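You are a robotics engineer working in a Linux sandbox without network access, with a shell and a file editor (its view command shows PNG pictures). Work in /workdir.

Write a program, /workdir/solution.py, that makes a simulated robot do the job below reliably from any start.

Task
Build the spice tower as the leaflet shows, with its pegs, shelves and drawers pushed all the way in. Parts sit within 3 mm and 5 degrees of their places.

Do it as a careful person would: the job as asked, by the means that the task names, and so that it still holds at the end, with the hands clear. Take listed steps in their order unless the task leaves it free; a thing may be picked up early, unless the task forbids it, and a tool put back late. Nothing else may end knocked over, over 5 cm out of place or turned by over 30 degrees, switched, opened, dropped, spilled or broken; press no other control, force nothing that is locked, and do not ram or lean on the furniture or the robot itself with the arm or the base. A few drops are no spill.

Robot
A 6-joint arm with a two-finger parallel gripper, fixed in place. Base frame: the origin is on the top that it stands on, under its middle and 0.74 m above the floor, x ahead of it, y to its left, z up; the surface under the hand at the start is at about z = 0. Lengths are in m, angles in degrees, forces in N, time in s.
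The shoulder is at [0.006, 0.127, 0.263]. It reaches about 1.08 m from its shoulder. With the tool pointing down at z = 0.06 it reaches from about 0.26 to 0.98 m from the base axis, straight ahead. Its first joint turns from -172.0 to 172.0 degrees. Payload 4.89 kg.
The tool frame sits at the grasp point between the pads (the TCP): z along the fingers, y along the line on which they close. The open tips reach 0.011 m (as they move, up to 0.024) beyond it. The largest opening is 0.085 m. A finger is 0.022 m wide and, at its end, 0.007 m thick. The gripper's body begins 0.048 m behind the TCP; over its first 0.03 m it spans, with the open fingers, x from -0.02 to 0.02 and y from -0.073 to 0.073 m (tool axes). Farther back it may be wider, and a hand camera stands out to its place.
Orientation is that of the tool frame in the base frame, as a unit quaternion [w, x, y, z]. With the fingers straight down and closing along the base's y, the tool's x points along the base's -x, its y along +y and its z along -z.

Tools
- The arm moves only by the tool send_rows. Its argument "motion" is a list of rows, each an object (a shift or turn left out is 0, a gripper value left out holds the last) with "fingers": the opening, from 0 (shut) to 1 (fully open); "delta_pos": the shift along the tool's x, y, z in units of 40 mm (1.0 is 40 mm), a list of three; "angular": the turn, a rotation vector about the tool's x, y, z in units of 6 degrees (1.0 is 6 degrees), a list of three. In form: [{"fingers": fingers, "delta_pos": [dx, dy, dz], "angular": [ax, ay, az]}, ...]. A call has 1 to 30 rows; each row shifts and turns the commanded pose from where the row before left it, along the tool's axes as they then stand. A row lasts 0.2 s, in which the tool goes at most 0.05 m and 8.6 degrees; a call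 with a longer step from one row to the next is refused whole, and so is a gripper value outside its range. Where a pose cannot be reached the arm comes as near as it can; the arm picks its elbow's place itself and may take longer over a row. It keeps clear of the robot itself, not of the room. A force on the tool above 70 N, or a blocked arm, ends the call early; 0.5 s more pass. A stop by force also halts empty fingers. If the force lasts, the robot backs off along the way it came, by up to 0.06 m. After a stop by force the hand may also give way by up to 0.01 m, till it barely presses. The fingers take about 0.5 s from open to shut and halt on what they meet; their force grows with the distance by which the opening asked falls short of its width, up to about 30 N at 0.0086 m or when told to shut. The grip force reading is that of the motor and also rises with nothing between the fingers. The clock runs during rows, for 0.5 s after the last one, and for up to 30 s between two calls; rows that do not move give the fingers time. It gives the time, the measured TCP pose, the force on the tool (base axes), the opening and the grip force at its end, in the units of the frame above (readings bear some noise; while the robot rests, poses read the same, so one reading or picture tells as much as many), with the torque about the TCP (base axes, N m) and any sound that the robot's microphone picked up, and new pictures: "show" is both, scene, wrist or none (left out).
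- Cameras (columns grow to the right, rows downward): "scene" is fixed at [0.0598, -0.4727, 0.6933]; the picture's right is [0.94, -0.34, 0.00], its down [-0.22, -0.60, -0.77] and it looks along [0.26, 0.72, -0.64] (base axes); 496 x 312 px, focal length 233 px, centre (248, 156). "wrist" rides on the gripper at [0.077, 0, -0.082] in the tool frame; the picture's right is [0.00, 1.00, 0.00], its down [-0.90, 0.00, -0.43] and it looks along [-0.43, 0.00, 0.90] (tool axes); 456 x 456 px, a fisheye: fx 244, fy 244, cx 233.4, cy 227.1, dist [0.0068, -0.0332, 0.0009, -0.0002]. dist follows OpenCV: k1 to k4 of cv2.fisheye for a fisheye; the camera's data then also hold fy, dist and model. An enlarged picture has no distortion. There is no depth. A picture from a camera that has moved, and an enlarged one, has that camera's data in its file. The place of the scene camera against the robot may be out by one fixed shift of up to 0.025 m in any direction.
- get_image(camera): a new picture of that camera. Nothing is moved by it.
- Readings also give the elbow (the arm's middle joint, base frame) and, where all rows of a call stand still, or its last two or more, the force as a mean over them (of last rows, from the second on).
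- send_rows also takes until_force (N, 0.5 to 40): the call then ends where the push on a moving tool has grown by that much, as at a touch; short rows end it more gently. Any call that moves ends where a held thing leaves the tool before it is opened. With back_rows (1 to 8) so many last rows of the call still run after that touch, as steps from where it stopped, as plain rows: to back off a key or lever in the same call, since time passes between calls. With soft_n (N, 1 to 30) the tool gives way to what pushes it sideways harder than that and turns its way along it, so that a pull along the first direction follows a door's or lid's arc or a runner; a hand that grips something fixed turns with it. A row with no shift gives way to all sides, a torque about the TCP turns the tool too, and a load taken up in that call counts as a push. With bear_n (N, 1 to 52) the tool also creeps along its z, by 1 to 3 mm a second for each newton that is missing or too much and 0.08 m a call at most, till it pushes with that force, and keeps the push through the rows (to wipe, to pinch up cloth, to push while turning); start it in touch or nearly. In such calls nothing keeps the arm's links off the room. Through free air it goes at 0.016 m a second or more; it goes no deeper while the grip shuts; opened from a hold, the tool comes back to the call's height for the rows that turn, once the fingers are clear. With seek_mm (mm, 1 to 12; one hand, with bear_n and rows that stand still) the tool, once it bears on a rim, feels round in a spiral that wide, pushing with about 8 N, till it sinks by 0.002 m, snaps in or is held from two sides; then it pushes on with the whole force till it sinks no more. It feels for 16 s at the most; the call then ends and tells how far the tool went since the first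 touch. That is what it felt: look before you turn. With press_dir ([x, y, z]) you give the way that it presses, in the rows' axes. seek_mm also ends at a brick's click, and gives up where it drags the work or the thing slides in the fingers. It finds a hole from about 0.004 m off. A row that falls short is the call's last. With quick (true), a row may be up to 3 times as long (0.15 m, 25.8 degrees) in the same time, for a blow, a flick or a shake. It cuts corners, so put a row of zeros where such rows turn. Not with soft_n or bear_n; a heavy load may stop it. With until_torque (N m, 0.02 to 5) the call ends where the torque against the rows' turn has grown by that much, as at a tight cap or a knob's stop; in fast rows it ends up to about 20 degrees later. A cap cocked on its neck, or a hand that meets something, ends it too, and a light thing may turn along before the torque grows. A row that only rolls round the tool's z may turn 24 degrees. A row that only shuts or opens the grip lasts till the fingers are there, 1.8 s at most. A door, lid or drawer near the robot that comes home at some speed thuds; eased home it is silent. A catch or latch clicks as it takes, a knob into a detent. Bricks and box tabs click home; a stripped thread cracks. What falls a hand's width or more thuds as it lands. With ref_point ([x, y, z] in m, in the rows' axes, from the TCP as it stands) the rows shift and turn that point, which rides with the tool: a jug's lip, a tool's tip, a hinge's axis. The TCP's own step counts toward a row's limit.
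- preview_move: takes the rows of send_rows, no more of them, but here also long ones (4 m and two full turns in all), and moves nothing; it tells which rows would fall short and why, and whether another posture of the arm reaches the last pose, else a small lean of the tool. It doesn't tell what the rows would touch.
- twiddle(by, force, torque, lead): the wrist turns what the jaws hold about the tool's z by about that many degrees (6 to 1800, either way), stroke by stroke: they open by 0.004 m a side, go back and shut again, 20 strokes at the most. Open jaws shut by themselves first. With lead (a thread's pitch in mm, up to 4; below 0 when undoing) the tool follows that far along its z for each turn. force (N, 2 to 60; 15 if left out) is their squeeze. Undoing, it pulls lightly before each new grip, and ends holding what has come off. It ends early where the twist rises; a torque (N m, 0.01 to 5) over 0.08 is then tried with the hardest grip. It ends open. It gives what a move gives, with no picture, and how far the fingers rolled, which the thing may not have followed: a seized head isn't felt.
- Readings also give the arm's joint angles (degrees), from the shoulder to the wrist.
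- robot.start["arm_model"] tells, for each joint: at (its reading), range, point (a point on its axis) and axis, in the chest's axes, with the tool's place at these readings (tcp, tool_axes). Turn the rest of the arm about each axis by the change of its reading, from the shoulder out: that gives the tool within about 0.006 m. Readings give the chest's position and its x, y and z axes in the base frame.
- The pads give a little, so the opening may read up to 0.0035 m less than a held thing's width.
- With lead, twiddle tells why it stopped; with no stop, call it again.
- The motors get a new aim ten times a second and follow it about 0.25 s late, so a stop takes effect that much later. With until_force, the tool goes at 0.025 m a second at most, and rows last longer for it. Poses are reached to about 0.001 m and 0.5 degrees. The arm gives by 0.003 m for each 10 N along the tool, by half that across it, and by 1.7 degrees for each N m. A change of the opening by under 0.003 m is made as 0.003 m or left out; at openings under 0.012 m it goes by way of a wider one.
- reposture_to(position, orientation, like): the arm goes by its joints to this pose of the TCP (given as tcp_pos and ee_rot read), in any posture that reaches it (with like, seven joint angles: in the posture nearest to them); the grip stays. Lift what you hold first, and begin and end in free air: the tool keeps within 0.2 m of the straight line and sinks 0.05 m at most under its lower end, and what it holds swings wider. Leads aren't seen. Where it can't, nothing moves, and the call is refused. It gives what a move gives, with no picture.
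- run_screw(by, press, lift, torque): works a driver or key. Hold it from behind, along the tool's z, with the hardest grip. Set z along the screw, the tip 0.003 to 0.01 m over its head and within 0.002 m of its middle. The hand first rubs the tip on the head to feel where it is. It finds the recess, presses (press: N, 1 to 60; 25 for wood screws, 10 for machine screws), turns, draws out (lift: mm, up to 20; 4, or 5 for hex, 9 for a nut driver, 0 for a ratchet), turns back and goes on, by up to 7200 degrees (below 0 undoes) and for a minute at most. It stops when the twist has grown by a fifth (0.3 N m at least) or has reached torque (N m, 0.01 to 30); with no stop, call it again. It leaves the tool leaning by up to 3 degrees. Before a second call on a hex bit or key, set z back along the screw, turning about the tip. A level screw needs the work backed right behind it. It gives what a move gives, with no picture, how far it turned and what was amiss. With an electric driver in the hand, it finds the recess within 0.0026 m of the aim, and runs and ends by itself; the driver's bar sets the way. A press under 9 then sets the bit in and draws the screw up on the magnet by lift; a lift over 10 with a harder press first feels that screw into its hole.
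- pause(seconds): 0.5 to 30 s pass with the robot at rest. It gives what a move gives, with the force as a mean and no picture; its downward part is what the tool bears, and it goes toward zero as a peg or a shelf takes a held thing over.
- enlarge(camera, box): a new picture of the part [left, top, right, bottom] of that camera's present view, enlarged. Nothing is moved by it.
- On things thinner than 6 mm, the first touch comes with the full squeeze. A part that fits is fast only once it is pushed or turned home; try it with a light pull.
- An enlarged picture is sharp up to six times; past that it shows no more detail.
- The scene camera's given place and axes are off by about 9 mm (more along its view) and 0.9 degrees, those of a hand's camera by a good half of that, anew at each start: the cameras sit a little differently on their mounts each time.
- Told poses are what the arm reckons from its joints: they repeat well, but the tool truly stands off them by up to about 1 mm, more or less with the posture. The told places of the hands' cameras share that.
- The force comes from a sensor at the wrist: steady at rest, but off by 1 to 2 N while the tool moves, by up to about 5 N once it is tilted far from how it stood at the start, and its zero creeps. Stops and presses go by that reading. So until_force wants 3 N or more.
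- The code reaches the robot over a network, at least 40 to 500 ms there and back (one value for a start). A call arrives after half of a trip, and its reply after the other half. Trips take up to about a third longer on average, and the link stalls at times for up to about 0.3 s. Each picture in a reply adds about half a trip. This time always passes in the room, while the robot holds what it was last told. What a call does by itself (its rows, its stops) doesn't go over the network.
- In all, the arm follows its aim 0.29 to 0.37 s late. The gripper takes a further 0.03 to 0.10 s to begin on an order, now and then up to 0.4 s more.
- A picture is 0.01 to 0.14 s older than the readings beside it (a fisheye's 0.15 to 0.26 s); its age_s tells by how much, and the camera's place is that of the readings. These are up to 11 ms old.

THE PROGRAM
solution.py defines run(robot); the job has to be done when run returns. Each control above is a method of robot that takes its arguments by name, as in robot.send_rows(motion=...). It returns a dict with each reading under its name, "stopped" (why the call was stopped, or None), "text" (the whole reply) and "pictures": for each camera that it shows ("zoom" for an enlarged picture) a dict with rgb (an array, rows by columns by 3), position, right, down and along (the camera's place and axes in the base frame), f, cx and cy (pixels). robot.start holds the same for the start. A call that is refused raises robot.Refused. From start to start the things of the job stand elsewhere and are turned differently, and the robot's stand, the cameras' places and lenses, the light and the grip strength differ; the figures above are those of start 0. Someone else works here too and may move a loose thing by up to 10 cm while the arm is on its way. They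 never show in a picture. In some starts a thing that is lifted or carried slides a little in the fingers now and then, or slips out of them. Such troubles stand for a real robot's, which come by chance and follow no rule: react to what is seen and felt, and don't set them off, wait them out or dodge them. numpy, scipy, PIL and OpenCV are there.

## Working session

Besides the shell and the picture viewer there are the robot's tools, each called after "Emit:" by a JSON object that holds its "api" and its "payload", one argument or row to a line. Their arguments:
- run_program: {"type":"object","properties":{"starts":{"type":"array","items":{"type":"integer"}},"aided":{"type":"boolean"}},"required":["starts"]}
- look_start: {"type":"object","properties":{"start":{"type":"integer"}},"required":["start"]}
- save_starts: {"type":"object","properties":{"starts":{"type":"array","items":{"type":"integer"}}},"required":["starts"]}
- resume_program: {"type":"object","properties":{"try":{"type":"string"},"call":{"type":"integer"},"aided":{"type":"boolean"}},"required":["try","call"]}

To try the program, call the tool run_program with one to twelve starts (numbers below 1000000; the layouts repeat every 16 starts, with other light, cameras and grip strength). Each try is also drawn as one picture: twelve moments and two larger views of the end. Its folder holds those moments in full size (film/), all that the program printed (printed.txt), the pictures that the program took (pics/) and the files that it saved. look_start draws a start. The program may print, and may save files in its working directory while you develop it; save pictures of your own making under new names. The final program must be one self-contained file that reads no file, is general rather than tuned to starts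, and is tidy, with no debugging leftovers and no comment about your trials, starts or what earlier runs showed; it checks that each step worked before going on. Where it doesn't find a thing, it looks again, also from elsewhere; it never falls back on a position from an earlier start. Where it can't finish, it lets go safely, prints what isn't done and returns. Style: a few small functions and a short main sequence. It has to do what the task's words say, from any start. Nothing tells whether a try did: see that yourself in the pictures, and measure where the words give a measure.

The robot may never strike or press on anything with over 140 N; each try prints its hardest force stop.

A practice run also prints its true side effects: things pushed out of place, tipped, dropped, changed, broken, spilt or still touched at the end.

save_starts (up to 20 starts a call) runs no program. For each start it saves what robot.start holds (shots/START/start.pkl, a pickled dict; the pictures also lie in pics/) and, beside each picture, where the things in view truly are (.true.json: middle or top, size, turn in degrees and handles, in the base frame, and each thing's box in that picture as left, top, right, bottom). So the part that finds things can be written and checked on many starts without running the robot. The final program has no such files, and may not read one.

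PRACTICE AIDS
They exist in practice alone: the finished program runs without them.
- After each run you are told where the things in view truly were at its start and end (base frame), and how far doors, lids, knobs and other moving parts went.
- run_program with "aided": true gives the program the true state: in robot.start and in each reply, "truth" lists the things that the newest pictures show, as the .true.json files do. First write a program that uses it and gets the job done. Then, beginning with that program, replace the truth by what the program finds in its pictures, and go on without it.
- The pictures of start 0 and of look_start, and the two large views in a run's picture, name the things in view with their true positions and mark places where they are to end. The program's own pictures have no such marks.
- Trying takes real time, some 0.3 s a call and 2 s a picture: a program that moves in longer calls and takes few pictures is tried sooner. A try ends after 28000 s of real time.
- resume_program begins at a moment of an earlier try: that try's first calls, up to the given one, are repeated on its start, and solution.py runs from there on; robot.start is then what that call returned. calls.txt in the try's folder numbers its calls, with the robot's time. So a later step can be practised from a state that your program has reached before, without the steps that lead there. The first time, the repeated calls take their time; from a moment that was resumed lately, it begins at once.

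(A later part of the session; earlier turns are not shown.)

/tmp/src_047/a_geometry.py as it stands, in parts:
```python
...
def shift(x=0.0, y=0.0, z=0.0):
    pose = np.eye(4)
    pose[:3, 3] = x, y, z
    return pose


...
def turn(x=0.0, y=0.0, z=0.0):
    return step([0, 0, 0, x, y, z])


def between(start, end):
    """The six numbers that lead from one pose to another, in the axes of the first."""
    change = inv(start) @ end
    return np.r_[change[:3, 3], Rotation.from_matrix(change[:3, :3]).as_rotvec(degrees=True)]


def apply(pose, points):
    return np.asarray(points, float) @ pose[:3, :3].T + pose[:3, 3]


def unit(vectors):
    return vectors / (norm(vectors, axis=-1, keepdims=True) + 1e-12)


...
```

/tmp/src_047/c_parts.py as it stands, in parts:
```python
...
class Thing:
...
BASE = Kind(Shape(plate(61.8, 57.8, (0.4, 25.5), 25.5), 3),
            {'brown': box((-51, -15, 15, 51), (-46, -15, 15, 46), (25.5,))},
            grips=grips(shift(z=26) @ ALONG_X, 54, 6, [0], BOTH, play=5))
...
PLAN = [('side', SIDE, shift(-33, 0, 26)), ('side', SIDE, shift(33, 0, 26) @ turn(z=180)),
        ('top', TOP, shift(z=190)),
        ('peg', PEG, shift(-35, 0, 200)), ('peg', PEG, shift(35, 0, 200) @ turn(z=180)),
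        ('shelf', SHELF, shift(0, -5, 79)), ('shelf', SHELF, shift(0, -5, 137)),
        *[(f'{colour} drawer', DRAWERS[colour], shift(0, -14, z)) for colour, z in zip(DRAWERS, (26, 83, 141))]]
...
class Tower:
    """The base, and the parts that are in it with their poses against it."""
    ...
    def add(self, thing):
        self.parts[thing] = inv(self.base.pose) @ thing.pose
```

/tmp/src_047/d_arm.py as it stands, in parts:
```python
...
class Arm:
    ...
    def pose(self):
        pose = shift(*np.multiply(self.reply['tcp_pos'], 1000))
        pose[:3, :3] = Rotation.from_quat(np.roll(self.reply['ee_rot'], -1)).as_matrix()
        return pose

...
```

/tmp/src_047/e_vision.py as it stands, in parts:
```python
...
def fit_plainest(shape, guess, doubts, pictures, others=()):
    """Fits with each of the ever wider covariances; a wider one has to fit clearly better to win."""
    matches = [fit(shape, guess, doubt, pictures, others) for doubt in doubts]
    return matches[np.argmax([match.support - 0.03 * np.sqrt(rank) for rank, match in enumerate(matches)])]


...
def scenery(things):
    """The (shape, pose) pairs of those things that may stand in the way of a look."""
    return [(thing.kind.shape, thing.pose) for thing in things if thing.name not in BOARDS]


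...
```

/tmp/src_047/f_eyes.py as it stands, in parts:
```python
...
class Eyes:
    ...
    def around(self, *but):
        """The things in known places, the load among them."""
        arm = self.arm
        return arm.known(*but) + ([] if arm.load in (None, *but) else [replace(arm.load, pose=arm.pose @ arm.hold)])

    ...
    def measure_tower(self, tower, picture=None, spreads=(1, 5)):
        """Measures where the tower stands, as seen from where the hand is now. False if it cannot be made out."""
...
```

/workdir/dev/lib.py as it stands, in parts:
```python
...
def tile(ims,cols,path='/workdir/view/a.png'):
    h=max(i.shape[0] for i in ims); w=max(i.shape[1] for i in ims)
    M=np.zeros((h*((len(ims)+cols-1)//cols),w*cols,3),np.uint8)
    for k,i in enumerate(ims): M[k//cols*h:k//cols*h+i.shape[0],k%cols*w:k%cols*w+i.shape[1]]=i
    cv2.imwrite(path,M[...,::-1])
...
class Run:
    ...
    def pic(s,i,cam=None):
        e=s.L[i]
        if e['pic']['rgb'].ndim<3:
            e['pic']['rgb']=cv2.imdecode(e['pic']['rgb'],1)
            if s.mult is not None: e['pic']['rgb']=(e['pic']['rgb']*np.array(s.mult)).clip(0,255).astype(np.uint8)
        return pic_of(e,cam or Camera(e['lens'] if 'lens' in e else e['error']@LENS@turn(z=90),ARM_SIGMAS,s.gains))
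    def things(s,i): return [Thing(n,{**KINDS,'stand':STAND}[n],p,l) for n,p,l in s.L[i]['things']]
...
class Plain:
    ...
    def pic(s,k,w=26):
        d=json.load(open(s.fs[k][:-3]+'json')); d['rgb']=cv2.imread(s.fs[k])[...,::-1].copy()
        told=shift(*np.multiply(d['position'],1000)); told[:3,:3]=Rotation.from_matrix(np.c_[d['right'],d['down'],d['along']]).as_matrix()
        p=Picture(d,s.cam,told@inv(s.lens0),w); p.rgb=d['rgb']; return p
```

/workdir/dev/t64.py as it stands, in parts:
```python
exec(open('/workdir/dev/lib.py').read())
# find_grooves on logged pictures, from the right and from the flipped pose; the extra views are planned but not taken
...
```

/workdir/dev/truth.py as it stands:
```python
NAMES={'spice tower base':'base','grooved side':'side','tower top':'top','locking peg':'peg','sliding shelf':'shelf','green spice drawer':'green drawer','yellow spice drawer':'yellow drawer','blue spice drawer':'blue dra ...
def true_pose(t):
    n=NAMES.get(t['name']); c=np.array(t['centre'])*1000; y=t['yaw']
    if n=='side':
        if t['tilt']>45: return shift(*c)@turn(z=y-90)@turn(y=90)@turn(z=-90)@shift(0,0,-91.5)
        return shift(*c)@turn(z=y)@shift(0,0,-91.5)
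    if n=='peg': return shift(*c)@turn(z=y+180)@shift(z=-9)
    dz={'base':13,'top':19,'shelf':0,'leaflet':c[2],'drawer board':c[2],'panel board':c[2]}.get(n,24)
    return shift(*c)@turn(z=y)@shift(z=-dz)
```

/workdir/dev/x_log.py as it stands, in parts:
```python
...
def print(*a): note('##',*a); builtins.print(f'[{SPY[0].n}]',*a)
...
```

Emit:
{"api": "run_program", "payload": {
  "starts": [134,135,136,137,138,139,140,141,142,143,144,145]
}}

```text
start 134: the program ran to its end; ended at 1680 s after 690 calls; force stops 0; side effects: none; picture: runs/047_start134/film.png
truly, at the start (base frame, m): spice tower base middle [0.431, -0.446, 0.013], turned -132.0 degrees; grooved side middle [0.204, -0.378, 0.051], turned 88.0 degrees; locking peg middle [0.288, -0.477, 0.017], turned -14.0 degrees; sliding shelf middle [0.655, -0.407, 0.024], turned 0.0 degrees; grooved side middle [0.203, -0.43, 0.051], turned 88.0 degrees; locking peg middle [0.326, -0.562, 0.017], turned 159.0 degrees; sliding shelf middle [0.765, -0.407, 0.024], turned 0.0 degrees; tower top middle [0.16, -0.565, 0.027], turned -36.0 degrees; green spice drawer middle [0.71, -0.543, 0.032], turned 0.0 degrees; yellow spice drawer middle [0.879, -0.487, 0.024], turned 179.0 degrees; blue spice drawer middle [0.622, -0.543, 0.032], turned 0.0 degrees; tower panel board middle [0.202, -0.47, 0.012], turned -2.0 degrees; lid middle [-0.26, -0.45, 0.27], turned -180.0 degrees; water bottle middle [-0.26, -0.45, 0.167], turned -180.0 degrees
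truly, at the end (base frame, m): spice tower base middle [0.457, -0.495, 0.013], turned -92.0 degrees; grooved side middle [0.456, -0.527, 0.118], turned -92.0 degrees; locking peg middle [0.456, -0.531, 0.209], turned -92.0 degrees; sliding shelf middle [0.452, -0.494, 0.079], turned -92.0 degrees; grooved side middle [0.458, -0.462, 0.118], turned 88.0 degrees; locking peg middle [0.458, -0.458, 0.209], turned 88.0 degrees; sliding shelf middle [0.452, -0.495, 0.137], turned -92.0 degrees; tower top middle [0.457, -0.495, 0.209], turned -92.0 degrees; green spice drawer middle [0.442, -0.494, 0.05], turned -92.0 degrees; yellow spice drawer middle [0.442, -0.494, 0.107], turned -92.0 degrees; blue spice drawer middle [0.442, -0.494, 0.165], turned -92.0 degrees; spice tower leaflet middle [0.444, -0.176, 0.133], turned 7.0 degrees
Setback: the green drawer slipped out of the fingers.
Setback: the blue drawer slipped out of the fingers.
The tower is built.

start 135: the program ran to its end; ended at 1590 s after 675 calls; force stops 0; side effects: none; picture: runs/047_start135/film.png
truly, at the start (base frame, m): spice tower base middle [0.449, -0.404, 0.013], turned 167.0 degrees; grooved side middle [0.204, -0.374, 0.051], turned 86.0 degrees; locking peg middle [0.248, -0.488, 0.017], turned 16.0 degrees; sliding shelf middle [0.678, -0.382, 0.024], turned -8.0 degrees; grooved side middle [0.201, -0.426, 0.051], turned 86.0 degrees; locking peg middle [0.23, -0.568, 0.017], turned 77.0 degrees; sliding shelf middle [0.786, -0.398, 0.024], turned -8.0 degrees; tower top middle [0.136, -0.548, 0.027], turned 172.0 degrees; green spice drawer middle [0.712, -0.525, 0.032], turned -8.0 degrees; yellow spice drawer middle [0.801, -0.589, 0.032], turned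 157.0 degrees; blue spice drawer middle [0.625, -0.512, 0.032], turned -8.0 degrees; spice tower leaflet middle [0.464, -0.184, 0.133], turned -8.0 degrees
truly, at the end (base frame, m): spice tower base middle [0.459, -0.484, 0.013], turned -90.0 degrees; grooved side middle [0.46, -0.517, 0.118], turned -89.0 degrees; locking peg middle [0.459, -0.447, 0.209], turned 90.0 degrees; grooved side middle [0.459, -0.45, 0.118], turned 90.0 degrees; locking peg middle [0.46, -0.52, 0.209], turned -90.0 degrees; tower top middle [0.459, -0.483, 0.209], turned -89.0 degrees; green spice drawer middle [0.445, -0.484, 0.05], turned -90.0 degrees; yellow spice drawer middle [0.444, -0.484, 0.107], turned -90.0 degrees; blue spice drawer middle [0.445, -0.484, 0.165], turned -90.0 degrees; spice tower leaflet middle [0.461, -0.184, 0.133], turned -7.0 degrees
Setback: the peg is not where it was.
The tower is built.

start 136: the program ran to its end; ended at 1489 s after 642 calls; force stops 0; side effects: none; picture: runs/047_start136/film.png
truly, at the start (base frame, m): spice tower base middle [0.36, -0.477, 0.013], turned -173.0 degrees; grooved side middle [0.11, -0.388, 0.051], turned 90.0 degrees; locking peg middle [0.225, -0.534, 0.017], turned 107.0 degrees; sliding shelf middle [0.546, -0.376, 0.024], turned 2.0 degrees; grooved side middle [0.11, -0.44, 0.051], turned 90.0 degrees; locking peg middle [0.263, -0.483, 0.007], turned -162.0 degrees; sliding shelf middle [0.656, -0.372, 0.024], turned 2.0 degrees; tower top middle [0.06, -0.54, 0.027], turned 0.0 degrees; green spice drawer middle [0.607, -0.51, 0.032], turned 2.0 degrees; yellow spice drawer middle [0.744, -0.524, 0.03], turned -2.0 degrees; blue spice drawer middle [0.519, -0.513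, 0.032], turned 2.0 degrees; tower panel board middle [0.11, -0.48, 0.012], turned 0.0 degrees; spice tower leaflet middle [0.379, -0.171, 0.133], turned -6.0 degrees; tower drawer board middle [0.604, -0.447, 0.01], turned 2.0 degrees
truly, at the end (base frame, m): spice tower base middle [0.36, -0.483, 0.013], turned -86.0 degrees; grooved side middle [0.362, -0.516, 0.118], turned -86.0 degrees; locking peg middle [0.357, -0.447, 0.209], turned 94.0 degrees; grooved side middle [0.358, -0.45, 0.118], turned 94.0 degrees; locking peg middle [0.363, -0.519, 0.209], turned -86.0 degrees; tower top middle [0.36, -0.483, 0.209], turned 94.0 degrees; blue spice drawer middle [0.345, -0.484, 0.165], turned -86.0 degrees; spice tower leaflet middle [0.376, -0.173, 0.133], turned -6.0 degrees
The tower is built.

start 137: the program ran to its end; ended at 1515 s after 632 calls; force stops 0; side effects: none; picture: runs/047_start137/film.png
truly, at the start (base frame, m): spice tower base middle [0.386, -0.461, 0.013], turned 81.0 degrees; grooved side middle [0.388, -0.69, 0.051], turned 180.0 degrees; locking peg middle [0.509, -0.535, 0.007], turned -54.0 degrees; sliding shelf middle [0.383, -0.26, 0.024], turned 92.0 degrees; grooved side middle [0.44, -0.69, 0.051], turned 180.0 degrees; locking peg middle [0.515, -0.626, 0.017], turned -128.0 degrees; sliding shelf middle [0.38, -0.15, 0.024], turned 92.0 degrees; tower top middle [0.54, -0.74, 0.027], turned 90.0 degrees; green spice drawer middle [0.517, -0.201, 0.032], turned 92.0 degrees; yellow spice drawer middle [0.499, -0.017, 0.024], turned -88.0 degrees; blue spice drawer middle [0.52, -0.289, 0.032], turned 92.0 degrees; tower drawer board middle [0.455, -0.203, 0.01], turned 92.0 degrees
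truly, at the end (base frame, m): spice tower base middle [0.487, -0.445, 0.013], turned 3.0 degrees; grooved side middle [0.52, -0.443, 0.118], turned 3.0 degrees; locking peg middle [0.524, -0.443, 0.209], turned 3.0 degrees; sliding shelf middle [0.488, -0.45, 0.079], turned 3.0 degrees; grooved side middle [0.454, -0.446, 0.118], turned -177.0 degrees; locking peg middle [0.451, -0.447, 0.209], turned -177.0 degrees; sliding shelf middle [0.488, -0.449, 0.137], turned 3.0 degrees; tower top middle [0.487, -0.445, 0.209], turned 3.0 degrees; green spice drawer middle [0.488, -0.459, 0.05], turned 3.0 degrees; yellow spice drawer middle [0.488, -0.459, 0.107], turned 3.0 degrees; blue spice drawer middle [0.488, -0.459, 0.165], turned 3.0 degrees; spice tower leaflet middle [0.175, -0.486, 0.133], turned 84.0 degrees
The tower is built.

start 138: the program ran to its end; ended at 1555 s after 620 calls; force stops 0; side effects: none; picture: runs/047_start138/film.png
truly, at the start (base frame, m): spice tower base middle [0.439, -0.489, 0.013], turned -24.0 degrees; grooved side middle [0.328, -0.743, 0.051], turned -178.0 degrees; locking peg middle [0.468, -0.61, 0.016], turned 93.0 degrees; sliding shelf middle [0.357, -0.295, 0.024], turned 90.0 degrees; grooved side middle [0.38, -0.741, 0.051], turned -178.0 degrees; locking peg middle [0.503, -0.66, 0.017], turned 92.0 degrees; sliding shelf middle [0.357, -0.185, 0.024], turned 90.0 degrees; tower top middle [0.479, -0.773, 0.027], turned 6.0 degrees; green spice drawer middle [0.493, -0.24, 0.032], turned 90.0 degrees; yellow spice drawer middle [0.545, -0.07, 0.028], turned 31.0 degrees; blue spice drawer middle [0.493, -0.328, 0.032], turned 90.0 degrees; spice tower leaflet middle [0.134,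 -0.515, 0.133], turned 104.0 degrees; tower drawer board middle [0.43, -0.24, 0.01], turned 90.0 degrees
truly, at the end (base frame, m): spice tower base middle [0.405, -0.49, 0.013], turned -1.0 degrees; grooved side middle [0.438, -0.49, 0.118], turned -1.0 degrees; locking peg middle [0.442, -0.49, 0.209], turned -1.0 degrees; sliding shelf middle [0.405, -0.494, 0.079], turned -1.0 degrees; grooved side middle [0.373, -0.489, 0.118], turned 179.0 degrees; locking peg middle [0.369, -0.489, 0.209], turned 178.0 degrees; sliding shelf middle [0.406, -0.494, 0.137], turned -1.0 degrees; tower top middle [0.406, -0.489, 0.209], turned 178.0 degrees; green spice drawer middle [0.405, -0.504, 0.05], turned -1.0 degrees; yellow spice drawer middle [0.405, -0.504, 0.107], turned -1.0 degrees; blue spice drawer middle [0.405, -0.504, 0.165], turned -1.0 degrees; spice tower leaflet middle [0.134, -0.515, 0.133], turned 104.0 degrees
Setback: the base is not where it was.
Setback: the base slipped out of the fingers.
The tower is built.

start 139: the program ran to its end; ended at 1374 s after 622 calls; force stops 0; side effects: none; picture: runs/047_start139/film.png
truly, at the start (base frame, m): spice tower base middle [0.374, -0.437, 0.013], turned -158.0 degrees; grooved side middle [0.103, -0.327, 0.051], turned 89.0 degrees; locking peg middle [0.214, -0.461, 0.017], turned -62.0 degrees; sliding shelf middle [0.587, -0.307, 0.024], turned -10.0 degrees; grooved side middle [0.103, -0.379, 0.051], turned 89.0 degrees; locking peg middle [0.143, -0.454, 0.017], turned -31.0 degrees; sliding shelf middle [0.695, -0.327, 0.024], turned -10.0 degrees; tower top middle [0.028, -0.49, 0.027], turned 32.0 degrees; green spice drawer middle [0.617, -0.451, 0.032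], turned -10.0 degrees; yellow spice drawer middle [0.753, -0.483, 0.03], turned 96.0 degrees; blue spice drawer middle [0.53, -0.435, 0.032], turned -10.0 degrees
truly, at the end (base frame, m): spice tower base middle [0.368, -0.464, 0.013], turned -87.0 degrees; grooved side middle [0.371, -0.497, 0.118], turned -87.0 degrees; locking peg middle [0.371, -0.5, 0.209], turned -87.0 degrees; sliding shelf middle [0.364, -0.464, 0.137], turned -87.0 degrees; grooved side middle [0.367, -0.431, 0.118], turned 93.0 degrees; locking peg middle [0.367, -0.427, 0.209], turned 93.0 degrees; sliding shelf middle [0.364, -0.464, 0.079], turned -87.0 degrees; tower top middle [0.369, -0.464, 0.209], turned -87.0 degrees; green spice drawer middle [0.354, -0.464, 0.05], turned -87.0 degrees; yellow spice drawer middle [0.354, -0.464, 0.107], turned -87.0 degrees; spice tower leaflet middle [0.38, -0.127, 0.133], turned 2.0 degrees
The tower is built.

start 140: the program ran to its end; ended at 1535 s after 613 calls; force stops 0; side effects: none; picture: runs/047_start140/film.png
truly, at the start (base frame, m): spice tower base middle [0.353, -0.356, 0.013], turned 44.0 degrees; grooved side middle [0.101, -0.335, 0.051], turned 92.0 degrees; locking peg middle [0.209, -0.446, 0.017], turned 87.0 degrees; sliding shelf middle [0.562, -0.318, 0.024], turned -7.0 degrees; grooved side middle [0.103, -0.387, 0.051], turned 92.0 degrees; locking peg middle [0.126, -0.511, 0.017], turned 116.0 degrees; sliding shelf middle [0.672, -0.331, 0.024], turned -7.0 degrees; tower top middle [0.032, -0.496, 0.027], turned -101.0 degrees; green spice drawer middle [0.601, -0.46, 0.032], turned -7.0 degrees; yellow spice drawer middle [0.765, -0.446, 0.028], turned -31.0 degrees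; blue spice drawer middle [0.514, -0.45, 0.032], turned -7.0 degrees; tower drawer board middle [0.609, -0.397, 0.01], turned -7.0 degrees; spice tower leaflet middle [0.391, -0.125, 0.133], turned -5.0 degrees
truly, at the end (base frame, m): spice tower base middle [0.36, -0.472, 0.013], turned -87.0 degrees; grooved side middle [0.363, -0.505, 0.118], turned -87.0 degrees; locking peg middle [0.359, -0.435, 0.209], turned 93.0 degrees; grooved side middle [0.359, -0.439, 0.118], turned 93.0 degrees; locking peg middle [0.363, -0.508, 0.209], turned -86.0 degrees; tower top middle [0.361, -0.472, 0.209], turned -87.0 degrees; green spice drawer middle [0.346, -0.472, 0.05], turned -87.0 degrees; yellow spice drawer middle [0.346, -0.472, 0.107], turned -87.0 degrees; blue spice drawer middle [0.346, -0.472, 0.165], turned -87.0 degrees; spice tower leaflet middle [0.389, -0.124, 0.133], turned -5.0 degrees
The tower is built.

start 141: the program ran to its end; ended at 1210 s after 603 calls; force stops 0; side effects: none; picture: runs/047_start141/film.png
truly, at the start (base frame, m): spice tower base middle [0.452, -0.362, 0.013], turned -118.0 degrees; grooved side middle [0.21, -0.338, 0.051], turned 90.0 degrees; locking peg middle [0.263, -0.469, 0.017], turned -59.0 degrees; sliding shelf middle [0.652, -0.329, 0.024], turned -3.0 degrees; grooved side middle [0.21, -0.39, 0.051], turned 90.0 degrees; locking peg middle [0.333, -0.502, 0.017], turned 111.0 degrees; sliding shelf middle [0.762, -0.335, 0.024], turned -3.0 degrees; tower top middle [0.13, -0.533, 0.027], turned -148.0 degrees; green spice drawer middle [0.699, -0.468, 0.032], turned -3.0 degrees; yellow spice drawer middle [0.852, -0.343, 0.029], turned 180.0 degrees; blue spice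 drawer middle [0.611, -0.463, 0.032], turned -3.0 degrees; tower panel board middle [0.21, -0.43, 0.012], turned 0.0 degrees; spice tower leaflet middle [0.499, -0.134, 0.133], turned 0.0 degrees; tower drawer board middle [0.703, -0.405, 0.01], turned -3.0 degrees
truly, at the end (base frame, m): spice tower base middle [0.458, -0.436, 0.013], turned -87.0 degrees; grooved side middle [0.46, -0.469, 0.118], turned -87.0 degrees; locking peg middle [0.456, -0.4, 0.209], turned 93.0 degrees; sliding shelf middle [0.453, -0.436, 0.137], turned -87.0 degrees; grooved side middle [0.456, -0.403, 0.118], turned 93.0 degrees; locking peg middle [0.459, -0.472, 0.209], turned -87.0 degrees; sliding shelf middle [0.453, -0.436, 0.079], turned -87.0 degrees; tower top middle [0.458, -0.436, 0.209], turned 93.0 degrees; green spice drawer middle [0.443, -0.437, 0.05], turned -87.0 degrees; yellow spice drawer middle [0.443, -0.436, 0.107], turned -87.0 degrees; blue spice drawer middle [0.443, -0.436, 0.165], turned -87.0 degrees; spice tower leaflet middle [0.498, -0.135, 0.133], turned 0.0 degrees
The tower is built.

start 142: the program ran to its end; ended at 1828 s after 764 calls; force stops 0; side effects: none; picture: runs/047_start142/film.png
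truly, at the start (base frame, m): spice tower base middle [0.421, -0.412, 0.013], turned 63.0 degrees; grooved side middle [0.16, -0.388, 0.051], turned 90.0 degrees; locking peg middle [0.295, -0.57, 0.009], turned 79.0 degrees; sliding shelf middle [0.633, -0.377, 0.024], turned -6.0 degrees; grooved side middle [0.16, -0.44, 0.051], turned 90.0 degrees; locking peg middle [0.237, -0.565, 0.017], turned 0.0 degrees; sliding shelf middle [0.742, -0.389, 0.024], turned -6.0 degrees; tower top middle [0.064, -0.55, 0.027], turned 85.0 degrees; green spice drawer middle [0.673, -0.519, 0.032], turned -6.0 degrees; yellow spice drawer middle [0.785, -0.536, 0.032], turned -97.0 degrees; blue spice drawer middle [0.585, -0.509, 0.032], turned -6.0 degrees; tower panel board middle [0.16, -0.48, 0.012], turned 0.0 degrees; spice tower leaflet middle [0.424, -0.182, 0.133], turned -6.0 degrees
truly, at the end (base frame, m): spice tower base middle [0.421, -0.488, 0.013], turned -87.0 degrees; grooved side middle [0.423, -0.521, 0.118], turned -87.0 degrees; locking peg middle [0.423, -0.525, 0.209], turned -86.0 degrees; grooved side middle [0.419, -0.455, 0.118], turned 93.0 degrees; locking peg middle [0.419, -0.452, 0.209], turned 92.0 degrees; tower top middle [0.421, -0.488, 0.209], turned -87.0 degrees; green spice drawer middle [0.406, -0.489, 0.05], turned -87.0 degrees; yellow spice drawer middle [0.406, -0.489, 0.107], turned -87.0 degrees; blue spice drawer middle [0.406, -0.489, 0.165], turned -87.0 degrees; spice tower leaflet middle [0.422, -0.182, 0.133], turned -6.0 degrees
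Setback: the side slipped out of the fingers.
Setback: the green drawer is not where it was.
Setback: the green drawer is not where it was.
The tower is built.

start 143: the program ran to its end; ended at 1175 s after 586 calls; force stops 0; side effects: none; picture: runs/047_start143/film.png
truly, at the start (base frame, m): spice tower base middle [0.461, -0.367, 0.013], turned -73.0 degrees; grooved side middle [0.215, -0.385, 0.051], turned 89.0 degrees; locking peg middle [0.289, -0.48, 0.017], turned 162.0 degrees; sliding shelf middle [0.636, -0.377, 0.024], turned 10.0 degrees; grooved side middle [0.214, -0.437, 0.051], turned 89.0 degrees; locking peg middle [0.322, -0.568, 0.017], turned 84.0 degrees; sliding shelf middle [0.745, -0.358, 0.024], turned 10.0 degrees; tower top middle [0.176, -0.551, 0.027], turned 178.0 degrees; green spice drawer middle [0.714, -0.501, 0.032], turned 10.0 degrees; yellow spice drawer middle [0.825, -0.494, 0.032], turned 111.0 degrees; blue spice drawer middle [0.628, -0.517, 0.032], turned 10.0 degrees; spice tower leaflet middle [0.46, -0.18, 0.133], turned 0.0 degrees; tower drawer board middle [0.703, -0.439, 0.01], turned 10.0 degrees
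truly, at the end (base frame, m): spice tower base middle [0.462, -0.367, 0.013], turned -73.0 degrees; grooved side middle [0.472, -0.399, 0.118], turned -73.0 degrees; locking peg middle [0.472, -0.402, 0.209], turned -73.0 degrees; sliding shelf middle [0.457, -0.368, 0.079], turned -73.0 degrees; grooved side middle [0.452, -0.336, 0.118], turned 107.0 degrees; locking peg middle [0.451, -0.333, 0.209], turned 107.0 degrees; sliding shelf middle [0.457, -0.369, 0.137], turned -73.0 degrees; tower top middle [0.462, -0.367, 0.209], turned -73.0 degrees; green spice drawer middle [0.447, -0.371, 0.05], turned -72.0 degrees; yellow spice drawer middle [0.448, -0.371, 0.107], turned -73.0 degrees; blue spice drawer middle [0.448, -0.372, 0.165], turned -73.0 degrees; spice tower leaflet middle [0.46, -0.18, 0.133], turned 0.0 degrees
The tower is built.

start 144: the simulator could not run this start; take another

start 145: the program ran to its end; ended at 1267 s after 597 calls; force stops 0; side effects: none; picture: runs/047_start145/film.png
truly, at the start (base frame, m): spice tower base middle [0.386, -0.52, 0.013], turned -76.0 degrees; grooved side middle [0.338, -0.748, 0.051], turned -177.0 degrees; locking peg middle [0.469, -0.704, 0.017], turned -40.0 degrees; sliding shelf middle [0.357, -0.312, 0.024], turned 92.0 degrees; grooved side middle [0.39, -0.744, 0.051], turned -177.0 degrees; locking peg middle [0.487, -0.637, 0.017], turned 93.0 degrees; sliding shelf middle [0.354, -0.202, 0.024], turned 92.0 degrees; tower top middle [0.53, -0.832, 0.027], turned -31.0 degrees; green spice drawer middle [0.491, -0.252, 0.032], turned 92.0 degrees; yellow spice drawer middle [0.494, -0.1, 0.028], turned 98.0 degrees; blue spice drawer middle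 [0.494, -0.34, 0.032], turned 92.0 degrees; tower drawer board middle [0.428, -0.254, 0.01], turned 92.0 degrees
truly, at the end (base frame, m): spice tower base middle [0.41, -0.497, 0.013], turned 1.0 degrees; grooved side middle [0.443, -0.496, 0.118], turned 1.0 degrees; locking peg middle [0.446, -0.496, 0.209], turned 2.0 degrees; sliding shelf middle [0.41, -0.502, 0.079], turned 1.0 degrees; grooved side middle [0.377, -0.497, 0.118], turned -179.0 degrees; locking peg middle [0.374, -0.497, 0.209], turned 179.0 degrees; tower top middle [0.41, -0.496, 0.209], turned -179.0 degrees; green spice drawer middle [0.411, -0.512, 0.05], turned 1.0 degrees; yellow spice drawer middle [0.411, -0.512, 0.107], turned 1.0 degrees; spice tower leaflet middle [0.131, -0.569, 0.133], turned 100.0 degrees
Setback: the base is not where it was.
The tower is built.
```

```bash
cd /workdir && cmp solution.py /tmp/final_047.py && echo same && cat > /tmp/ends.py <<'EOF'
import numpy as np
# base; then name, x, y, z, yaw  (mm, from the run's reply)
E={134:[(457,-495,-92),('side',456,-527,118,-92),('peg',456,-531,209,-92),('shelf',452,-494,79,-92),('side',458,-462,118,88),('peg',458,-458,209,88),('shelf',452,-495,137,-92),('top',457,-495,209,-92),('green',442,-494,50,-92),('yellow',442,-494,107,-92),('blue',442,-494,165,-92)],
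135:[(459,-484,-90),('side',460,-517,118,-89),('peg',459,-447,209,90),('side',459,-450,118,90),('peg',460,-520,209,-90),('top',459,-483,209,-89),('green',445,-484,50,-90),('yellow',444,-484,107,-90),('blue',445,-484,165,-90)],
136:[(360,-483,-86),('side',362,-516,118,-86),('peg',357,-447,209,94),('side',358,-450,118,94),('peg',363,-519,209,-86),('top',360,-483,209,94),('blue',345,-484,165,-86)],
137:[(487,-445,3),('side',520,-443,118,3),('peg',524,-443,209,3),('shelf',488,-450,79,3),('side',454,-446,118,-177),('peg',451,-447,209,-177),('shelf',488,-449,137,3),('top',487,-445,209,3),('green',488,-459,50,3),('yellow',488,-459,107,3),('blue',488,-459,165,3)],
138:[(405,-490,-1),('side',438,-490,118,-1),('peg',442,-490,209,-1),('shelf',405,-494,79,-1),('side',373,-489,118,179),('peg',369,-489,209,178),('shelf',406,-494,137,-1),('top',406,-489,209,178),('green',405,-504,50,-1),('yellow',405,-504,107,-1),('blue',405,-504,165,-1)],
139:[(368,-464,-87),('side',371,-497,118,-87),('peg',371,-500,209,-87),('shelf',364,-464,137,-87),('side',367,-431,118,93),('peg',367,-427,209,93),('shelf',364,-464,79,-87),('top',369,-464,209,-87),('green',354,-464,50,-87),('yellow',354,-464,107,-87)],
140:[(360,-472,-87),('side',363,-505,118,-87),('peg',359,-435,209,93),('side',359,-439,118,93),('peg',363,-508,209,-86),('top',361,-472,209,-87),('green',346,-472,50,-87),('yellow',346,-472,107,-87),('blue',346,-472,165,-87)],
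141:[(458,-436,-87),('side',460,-469,118,-87),('peg',456,-400,209,93),('shelf',453,-436,137,-87),('side',456,-403,118,93),('peg',459,-472,209,-87),('shelf',453,-436,79,-87),('top',458,-436,209,93),('green',443,-437,50,-87),('yellow',443,-436,107,-87),('blue',443,-436,165,-87)],
142:[(421,-488,-87),('side',423,-521,118,-87),('peg',423,-525,209,-86),('side',419,-455,118,93),('peg',419,-452,209,92),('top',421,-488,209,-87),('green',406,-489,50,-87),('yellow',406,-489,107,-87),('blue',406,-489,165,-87)],
143:[(462,-367,-73),('side',472,-399,118,-73),('peg',472,-402,209,-73),('shelf',457,-368,79,-73),('side',452,-336,118,107),('peg',451,-333,209,107),('shelf',457,-369,137,-73),('top',462,-367,209,-73),('green',447,-371,50,-72),('yellow',448,-371,107,-73),('blue',448,-372,165,-73)],
145:[(410,-497,1),('side',443,-496,118,1),('peg',446,-496,209,2),('shelf',410,-502,79,1),('side',377,-497,118,-179),('peg',374,-497,209,179),('top',410,-496,209,-179),('green',411,-512,50,1),('yellow',411,-512,107,1)]}
for s,(b,*P) in E.items():
    a=np.radians(b[2]); R=np.array([[np.cos(a),np.sin(a)],[-np.sin(a),np.cos(a)]]); out={}; worst_turn=0
    for n,x,y,z,yaw in P:
        l=R@(np.array([x,y])-b[:2]); want={'side':(33*np.sign(l[0]),0),'peg':(35*np.sign(l[0]),0),'shelf':(0,-5),'top':(0,0)}.get(n,(0,-14))
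        out[n]=max(out.get(n,0),round(float(np.linalg.norm(l-want)),1))
        w=180*(l[0]<0) if n in('side','peg') else 0; d=(yaw-b[2]-w+180)%360-180
        worst_turn=max(worst_turn,abs((d+90)%180-90) if n=='top' else abs(d))
    print(s,len(P),'of 10 listed',out,'turn',worst_turn)
EOF
python3 /tmp/ends.py; python3 - <<'EOF'
import cv2,numpy as np,glob,os
print(sorted(os.listdir('/workdir/runs/047_start136/film')), cv2.imread('/workdir/runs/047_start136/film.png').shape)
EOF
```

```text
same
134 10 of 10 listed {'side': 1.0, 'peg': 2.0, 'shelf': 0.8, 'top': 0, 'green': 1.1, 'yellow': 1.1, 'blue': 1.1} turn 0
135 8 of 10 listed {'side': 1.0, 'peg': 2.0, 'top': 1.0, 'green': 0, 'yellow': 1.0, 'blue': 0} turn 1
136 6 of 10 listed {'side': 0.3, 'peg': 1.2, 'top': 0, 'blue': 1.0} turn 0
137 10 of 10 listed {'side': 0.7, 'peg': 2.1, 'shelf': 1.2, 'top': 0, 'green': 0.3, 'yellow': 0.3, 'blue': 0.3} turn 0
138 10 of 10 listed {'side': 1.1, 'peg': 2.1, 'shelf': 1.5, 'top': 1.4, 'green': 0.2, 'yellow': 0.2, 'blue': 0.2} turn 1
139 9 of 10 listed {'side': 1.3, 'peg': 2.2, 'shelf': 1.0, 'top': 1.0, 'green': 0.7, 'yellow': 0.7} turn 0
140 8 of 10 listed {'side': 1.3, 'peg': 2.2, 'top': 1.0, 'green': 0.7, 'yellow': 0.7, 'blue': 0.7} turn 1
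141 10 of 10 listed {'side': 0.3, 'peg': 1.3, 'shelf': 0.3, 'top': 0, 'green': 1.1, 'yellow': 1.3, 'blue': 1.3} turn 0
142 8 of 10 listed {'side': 0.3, 'peg': 2.1, 'top': 0, 'green': 1.1, 'yellow': 1.1, 'blue': 1.1} turn 1
143 10 of 10 listed {'side': 0.7, 'peg': 1.5, 'shelf': 0.6, 'top': 0, 'green': 1.6, 'yellow': 0.6, 'blue': 1.1} turn 1
145 8 of 10 listed {'side': 0.6, 'peg': 1.2, 'shelf': 0.1, 'top': 1.0, 'green': 1.3, 'yellow': 1.3} turn 2
['00_0s.png', '01_48s.png', '02_93s.png', '03_152s.png', '04_246s.png', '05_351s.png', '06_546s.png', '07_749s.png', '08_974s.png', '09_1140s.png', '10_1339s.png', '11_1489s.png'] (1000, 1280, 3)
```

```bash
cd /workdir && cat > dev/t65.py <<'EOF'
exec(open('/workdir/dev/lib.py').read())
RUNS={135:((449,-404,167),(459,-484,-90)),136:((360,-477,-173),(360,-483,-86)),139:((374,-437,-158),(368,-464,-87)),
      140:((353,-356,44),(360,-472,-87)),142:((421,-412,63),(421,-488,-87)),145:((386,-520,-76),(410,-497,1))}
ims=[]
for s,(b0,b1) in RUNS.items():
    R=Plain(f'047_start{s}',b0); site=shift(*b1[:2])@turn(z=b1[2]); front=[]
    for k in range(len(R.fs)-1,len(R.fs)-45,-1):
        p=R.pic(k); e=apply(inv(site),p.eye); aim=apply(inv(p.pose),apply(site,(0,-50,105)))
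        if e[1]<-190 and abs(e[0])<190 and unit(aim)[2]>0.9: front.append((k,p))
        if len(front)==4: break
    base=Thing('base',BASE,site); tower=Tower(base); R.arm.things=[base]
    for name,kind,place in PLAN: t=Thing(name,kind,site@place); R.arm.things.append(t); tower.add(t)
    tower.done=10; P=[p for _,p in front]; stands=[]
    for p in P: R.eyes.measure_tower(tower,p); stands.append(tower.base.pose)
    for p,st in zip(P,stands): p.tool=tower.base.pose@inv(st)@p.tool
    out=[]
    for t in R.arm.things[6:]:
        m=fit_plainest(t.kind.shape,t.pose,[np.diag(np.square([.7,.7+sp,.7,1,1,1])) for sp in (2,8)],P,scenery(R.eyes.around(t)))
        d=between(t.pose,m.pose); out.append(f'{t.name[:5]} {norm(d[:3]):.1f}mm/{norm(d[3:]):.1f}deg({m.overall:.2f})')
    print(s,[k for k,_ in front],*out)
    im=cv2.resize((255*(P[0].rgb/255)**.75).astype(np.uint8)[::-1,::-1].copy(),(456,456)); cv2.putText(im,str(s),(4,22),0,.8,(255,0,255),2); ims.append(im)
tile(ims,3)
EOF
python3 dev/t65.py
```

```text
135 [189, 188, 187, 186] shelf 0.7mm/0.8deg(0.47) shelf 0.6mm/0.4deg(0.39) green 0.7mm/0.5deg(0.38) yello 0.5mm/0.2deg(0.37) blue  0.5mm/0.5deg(0.36)
136 [179, 178, 177, 176] shelf 0.9mm/0.2deg(0.40) shelf 1.0mm/0.6deg(0.45) green 0.8mm/0.9deg(0.34) yello 0.8mm/0.1deg(0.39) blue  0.6mm/0.7deg(0.38)
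139 [172, 171, 170, 169] shelf 0.4mm/0.7deg(0.45) shelf 0.8mm/0.5deg(0.50) green 0.7mm/0.6deg(0.38) yello 0.9mm/0.3deg(0.39) blue  0.6mm/0.3deg(0.37)
140 [168, 167, 166, 165] shelf 0.1mm/0.5deg(0.41) shelf 0.7mm/0.2deg(0.08) green 0.5mm/0.4deg(0.35) yello 0.2mm/0.3deg(0.39) blue  0.2mm/0.4deg(0.36)
142 [225, 224, 223, 222] shelf 1.2mm/0.6deg(0.17) shelf 0.3mm/0.5deg(0.39) green 0.5mm/0.7deg(0.39) yello 0.3mm/0.2deg(0.38) blue  0.5mm/0.4deg(0.39)
145 [168, 167, 165, 164] shelf 0.4mm/0.3deg(0.39) shelf 0.4mm/0.2deg(0.35) green 0.4mm/0.4deg(0.37) yello 0.3mm/0.2deg(0.40) blue  0.2mm/0.4deg(0.39)
```

View /workdir/view/a.png

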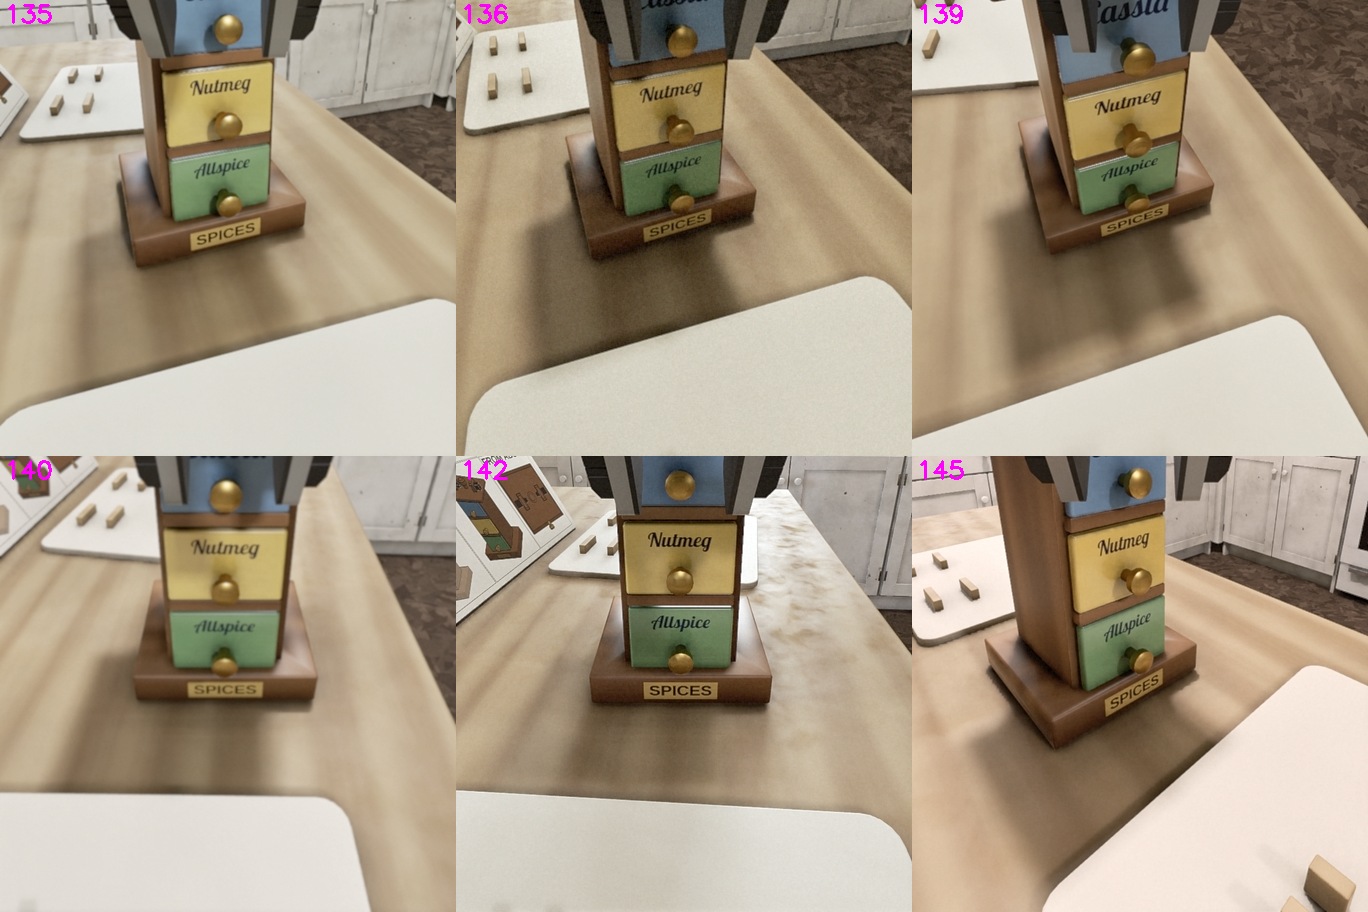

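View /workdir/runs/047_start142/film.png

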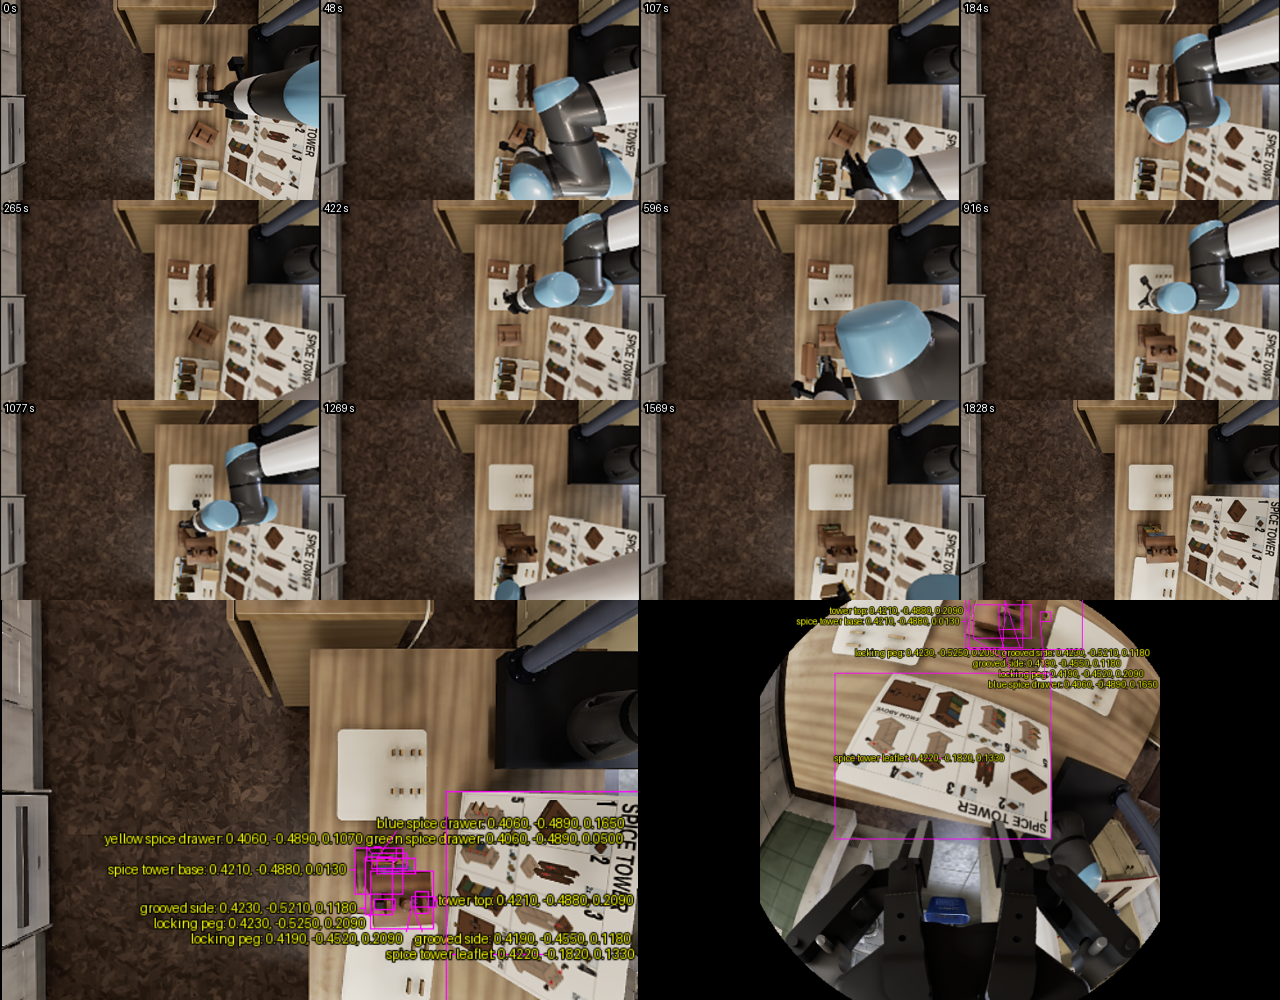

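```bash
cd /workdir && cmp solution.py runs/047_start145/solution.py && echo "identical to the tested file"; grep -nE "open\(|pickle|truth|json|TODO|sleep|start [0-9]|trial|debug" solution.py; grep -n "print(" solution.py; awk 'length>130' solution.py | wc -l; python3 - <<'EOF'
import ast,re,collections
s=open('/workdir/solution.py').read(); t=ast.parse(s); words=collections.Counter(re.findall(r'\w+',s))
names=[n.name for n in ast.walk(t) if isinstance(n,(ast.FunctionDef,ast.ClassDef))]+[x.id for n in t.body if isinstance(n,ast.Assign) for y in n.targets for x in ast.walk(y) if isinstance(x,ast.Name)]
print('unused:',[n for n in names if words[n]<2])
EOF
```

```text
identical to the tested file
1806:                print(f'Setback: {setback}.')
2037:        print('The tower is built.')
2039:        print('Not done:', ', '.join(name for name, _, _ in PLAN[job.tower.done if job.tower else 0:]) or 'the last check')
0
unused: ['run']
```

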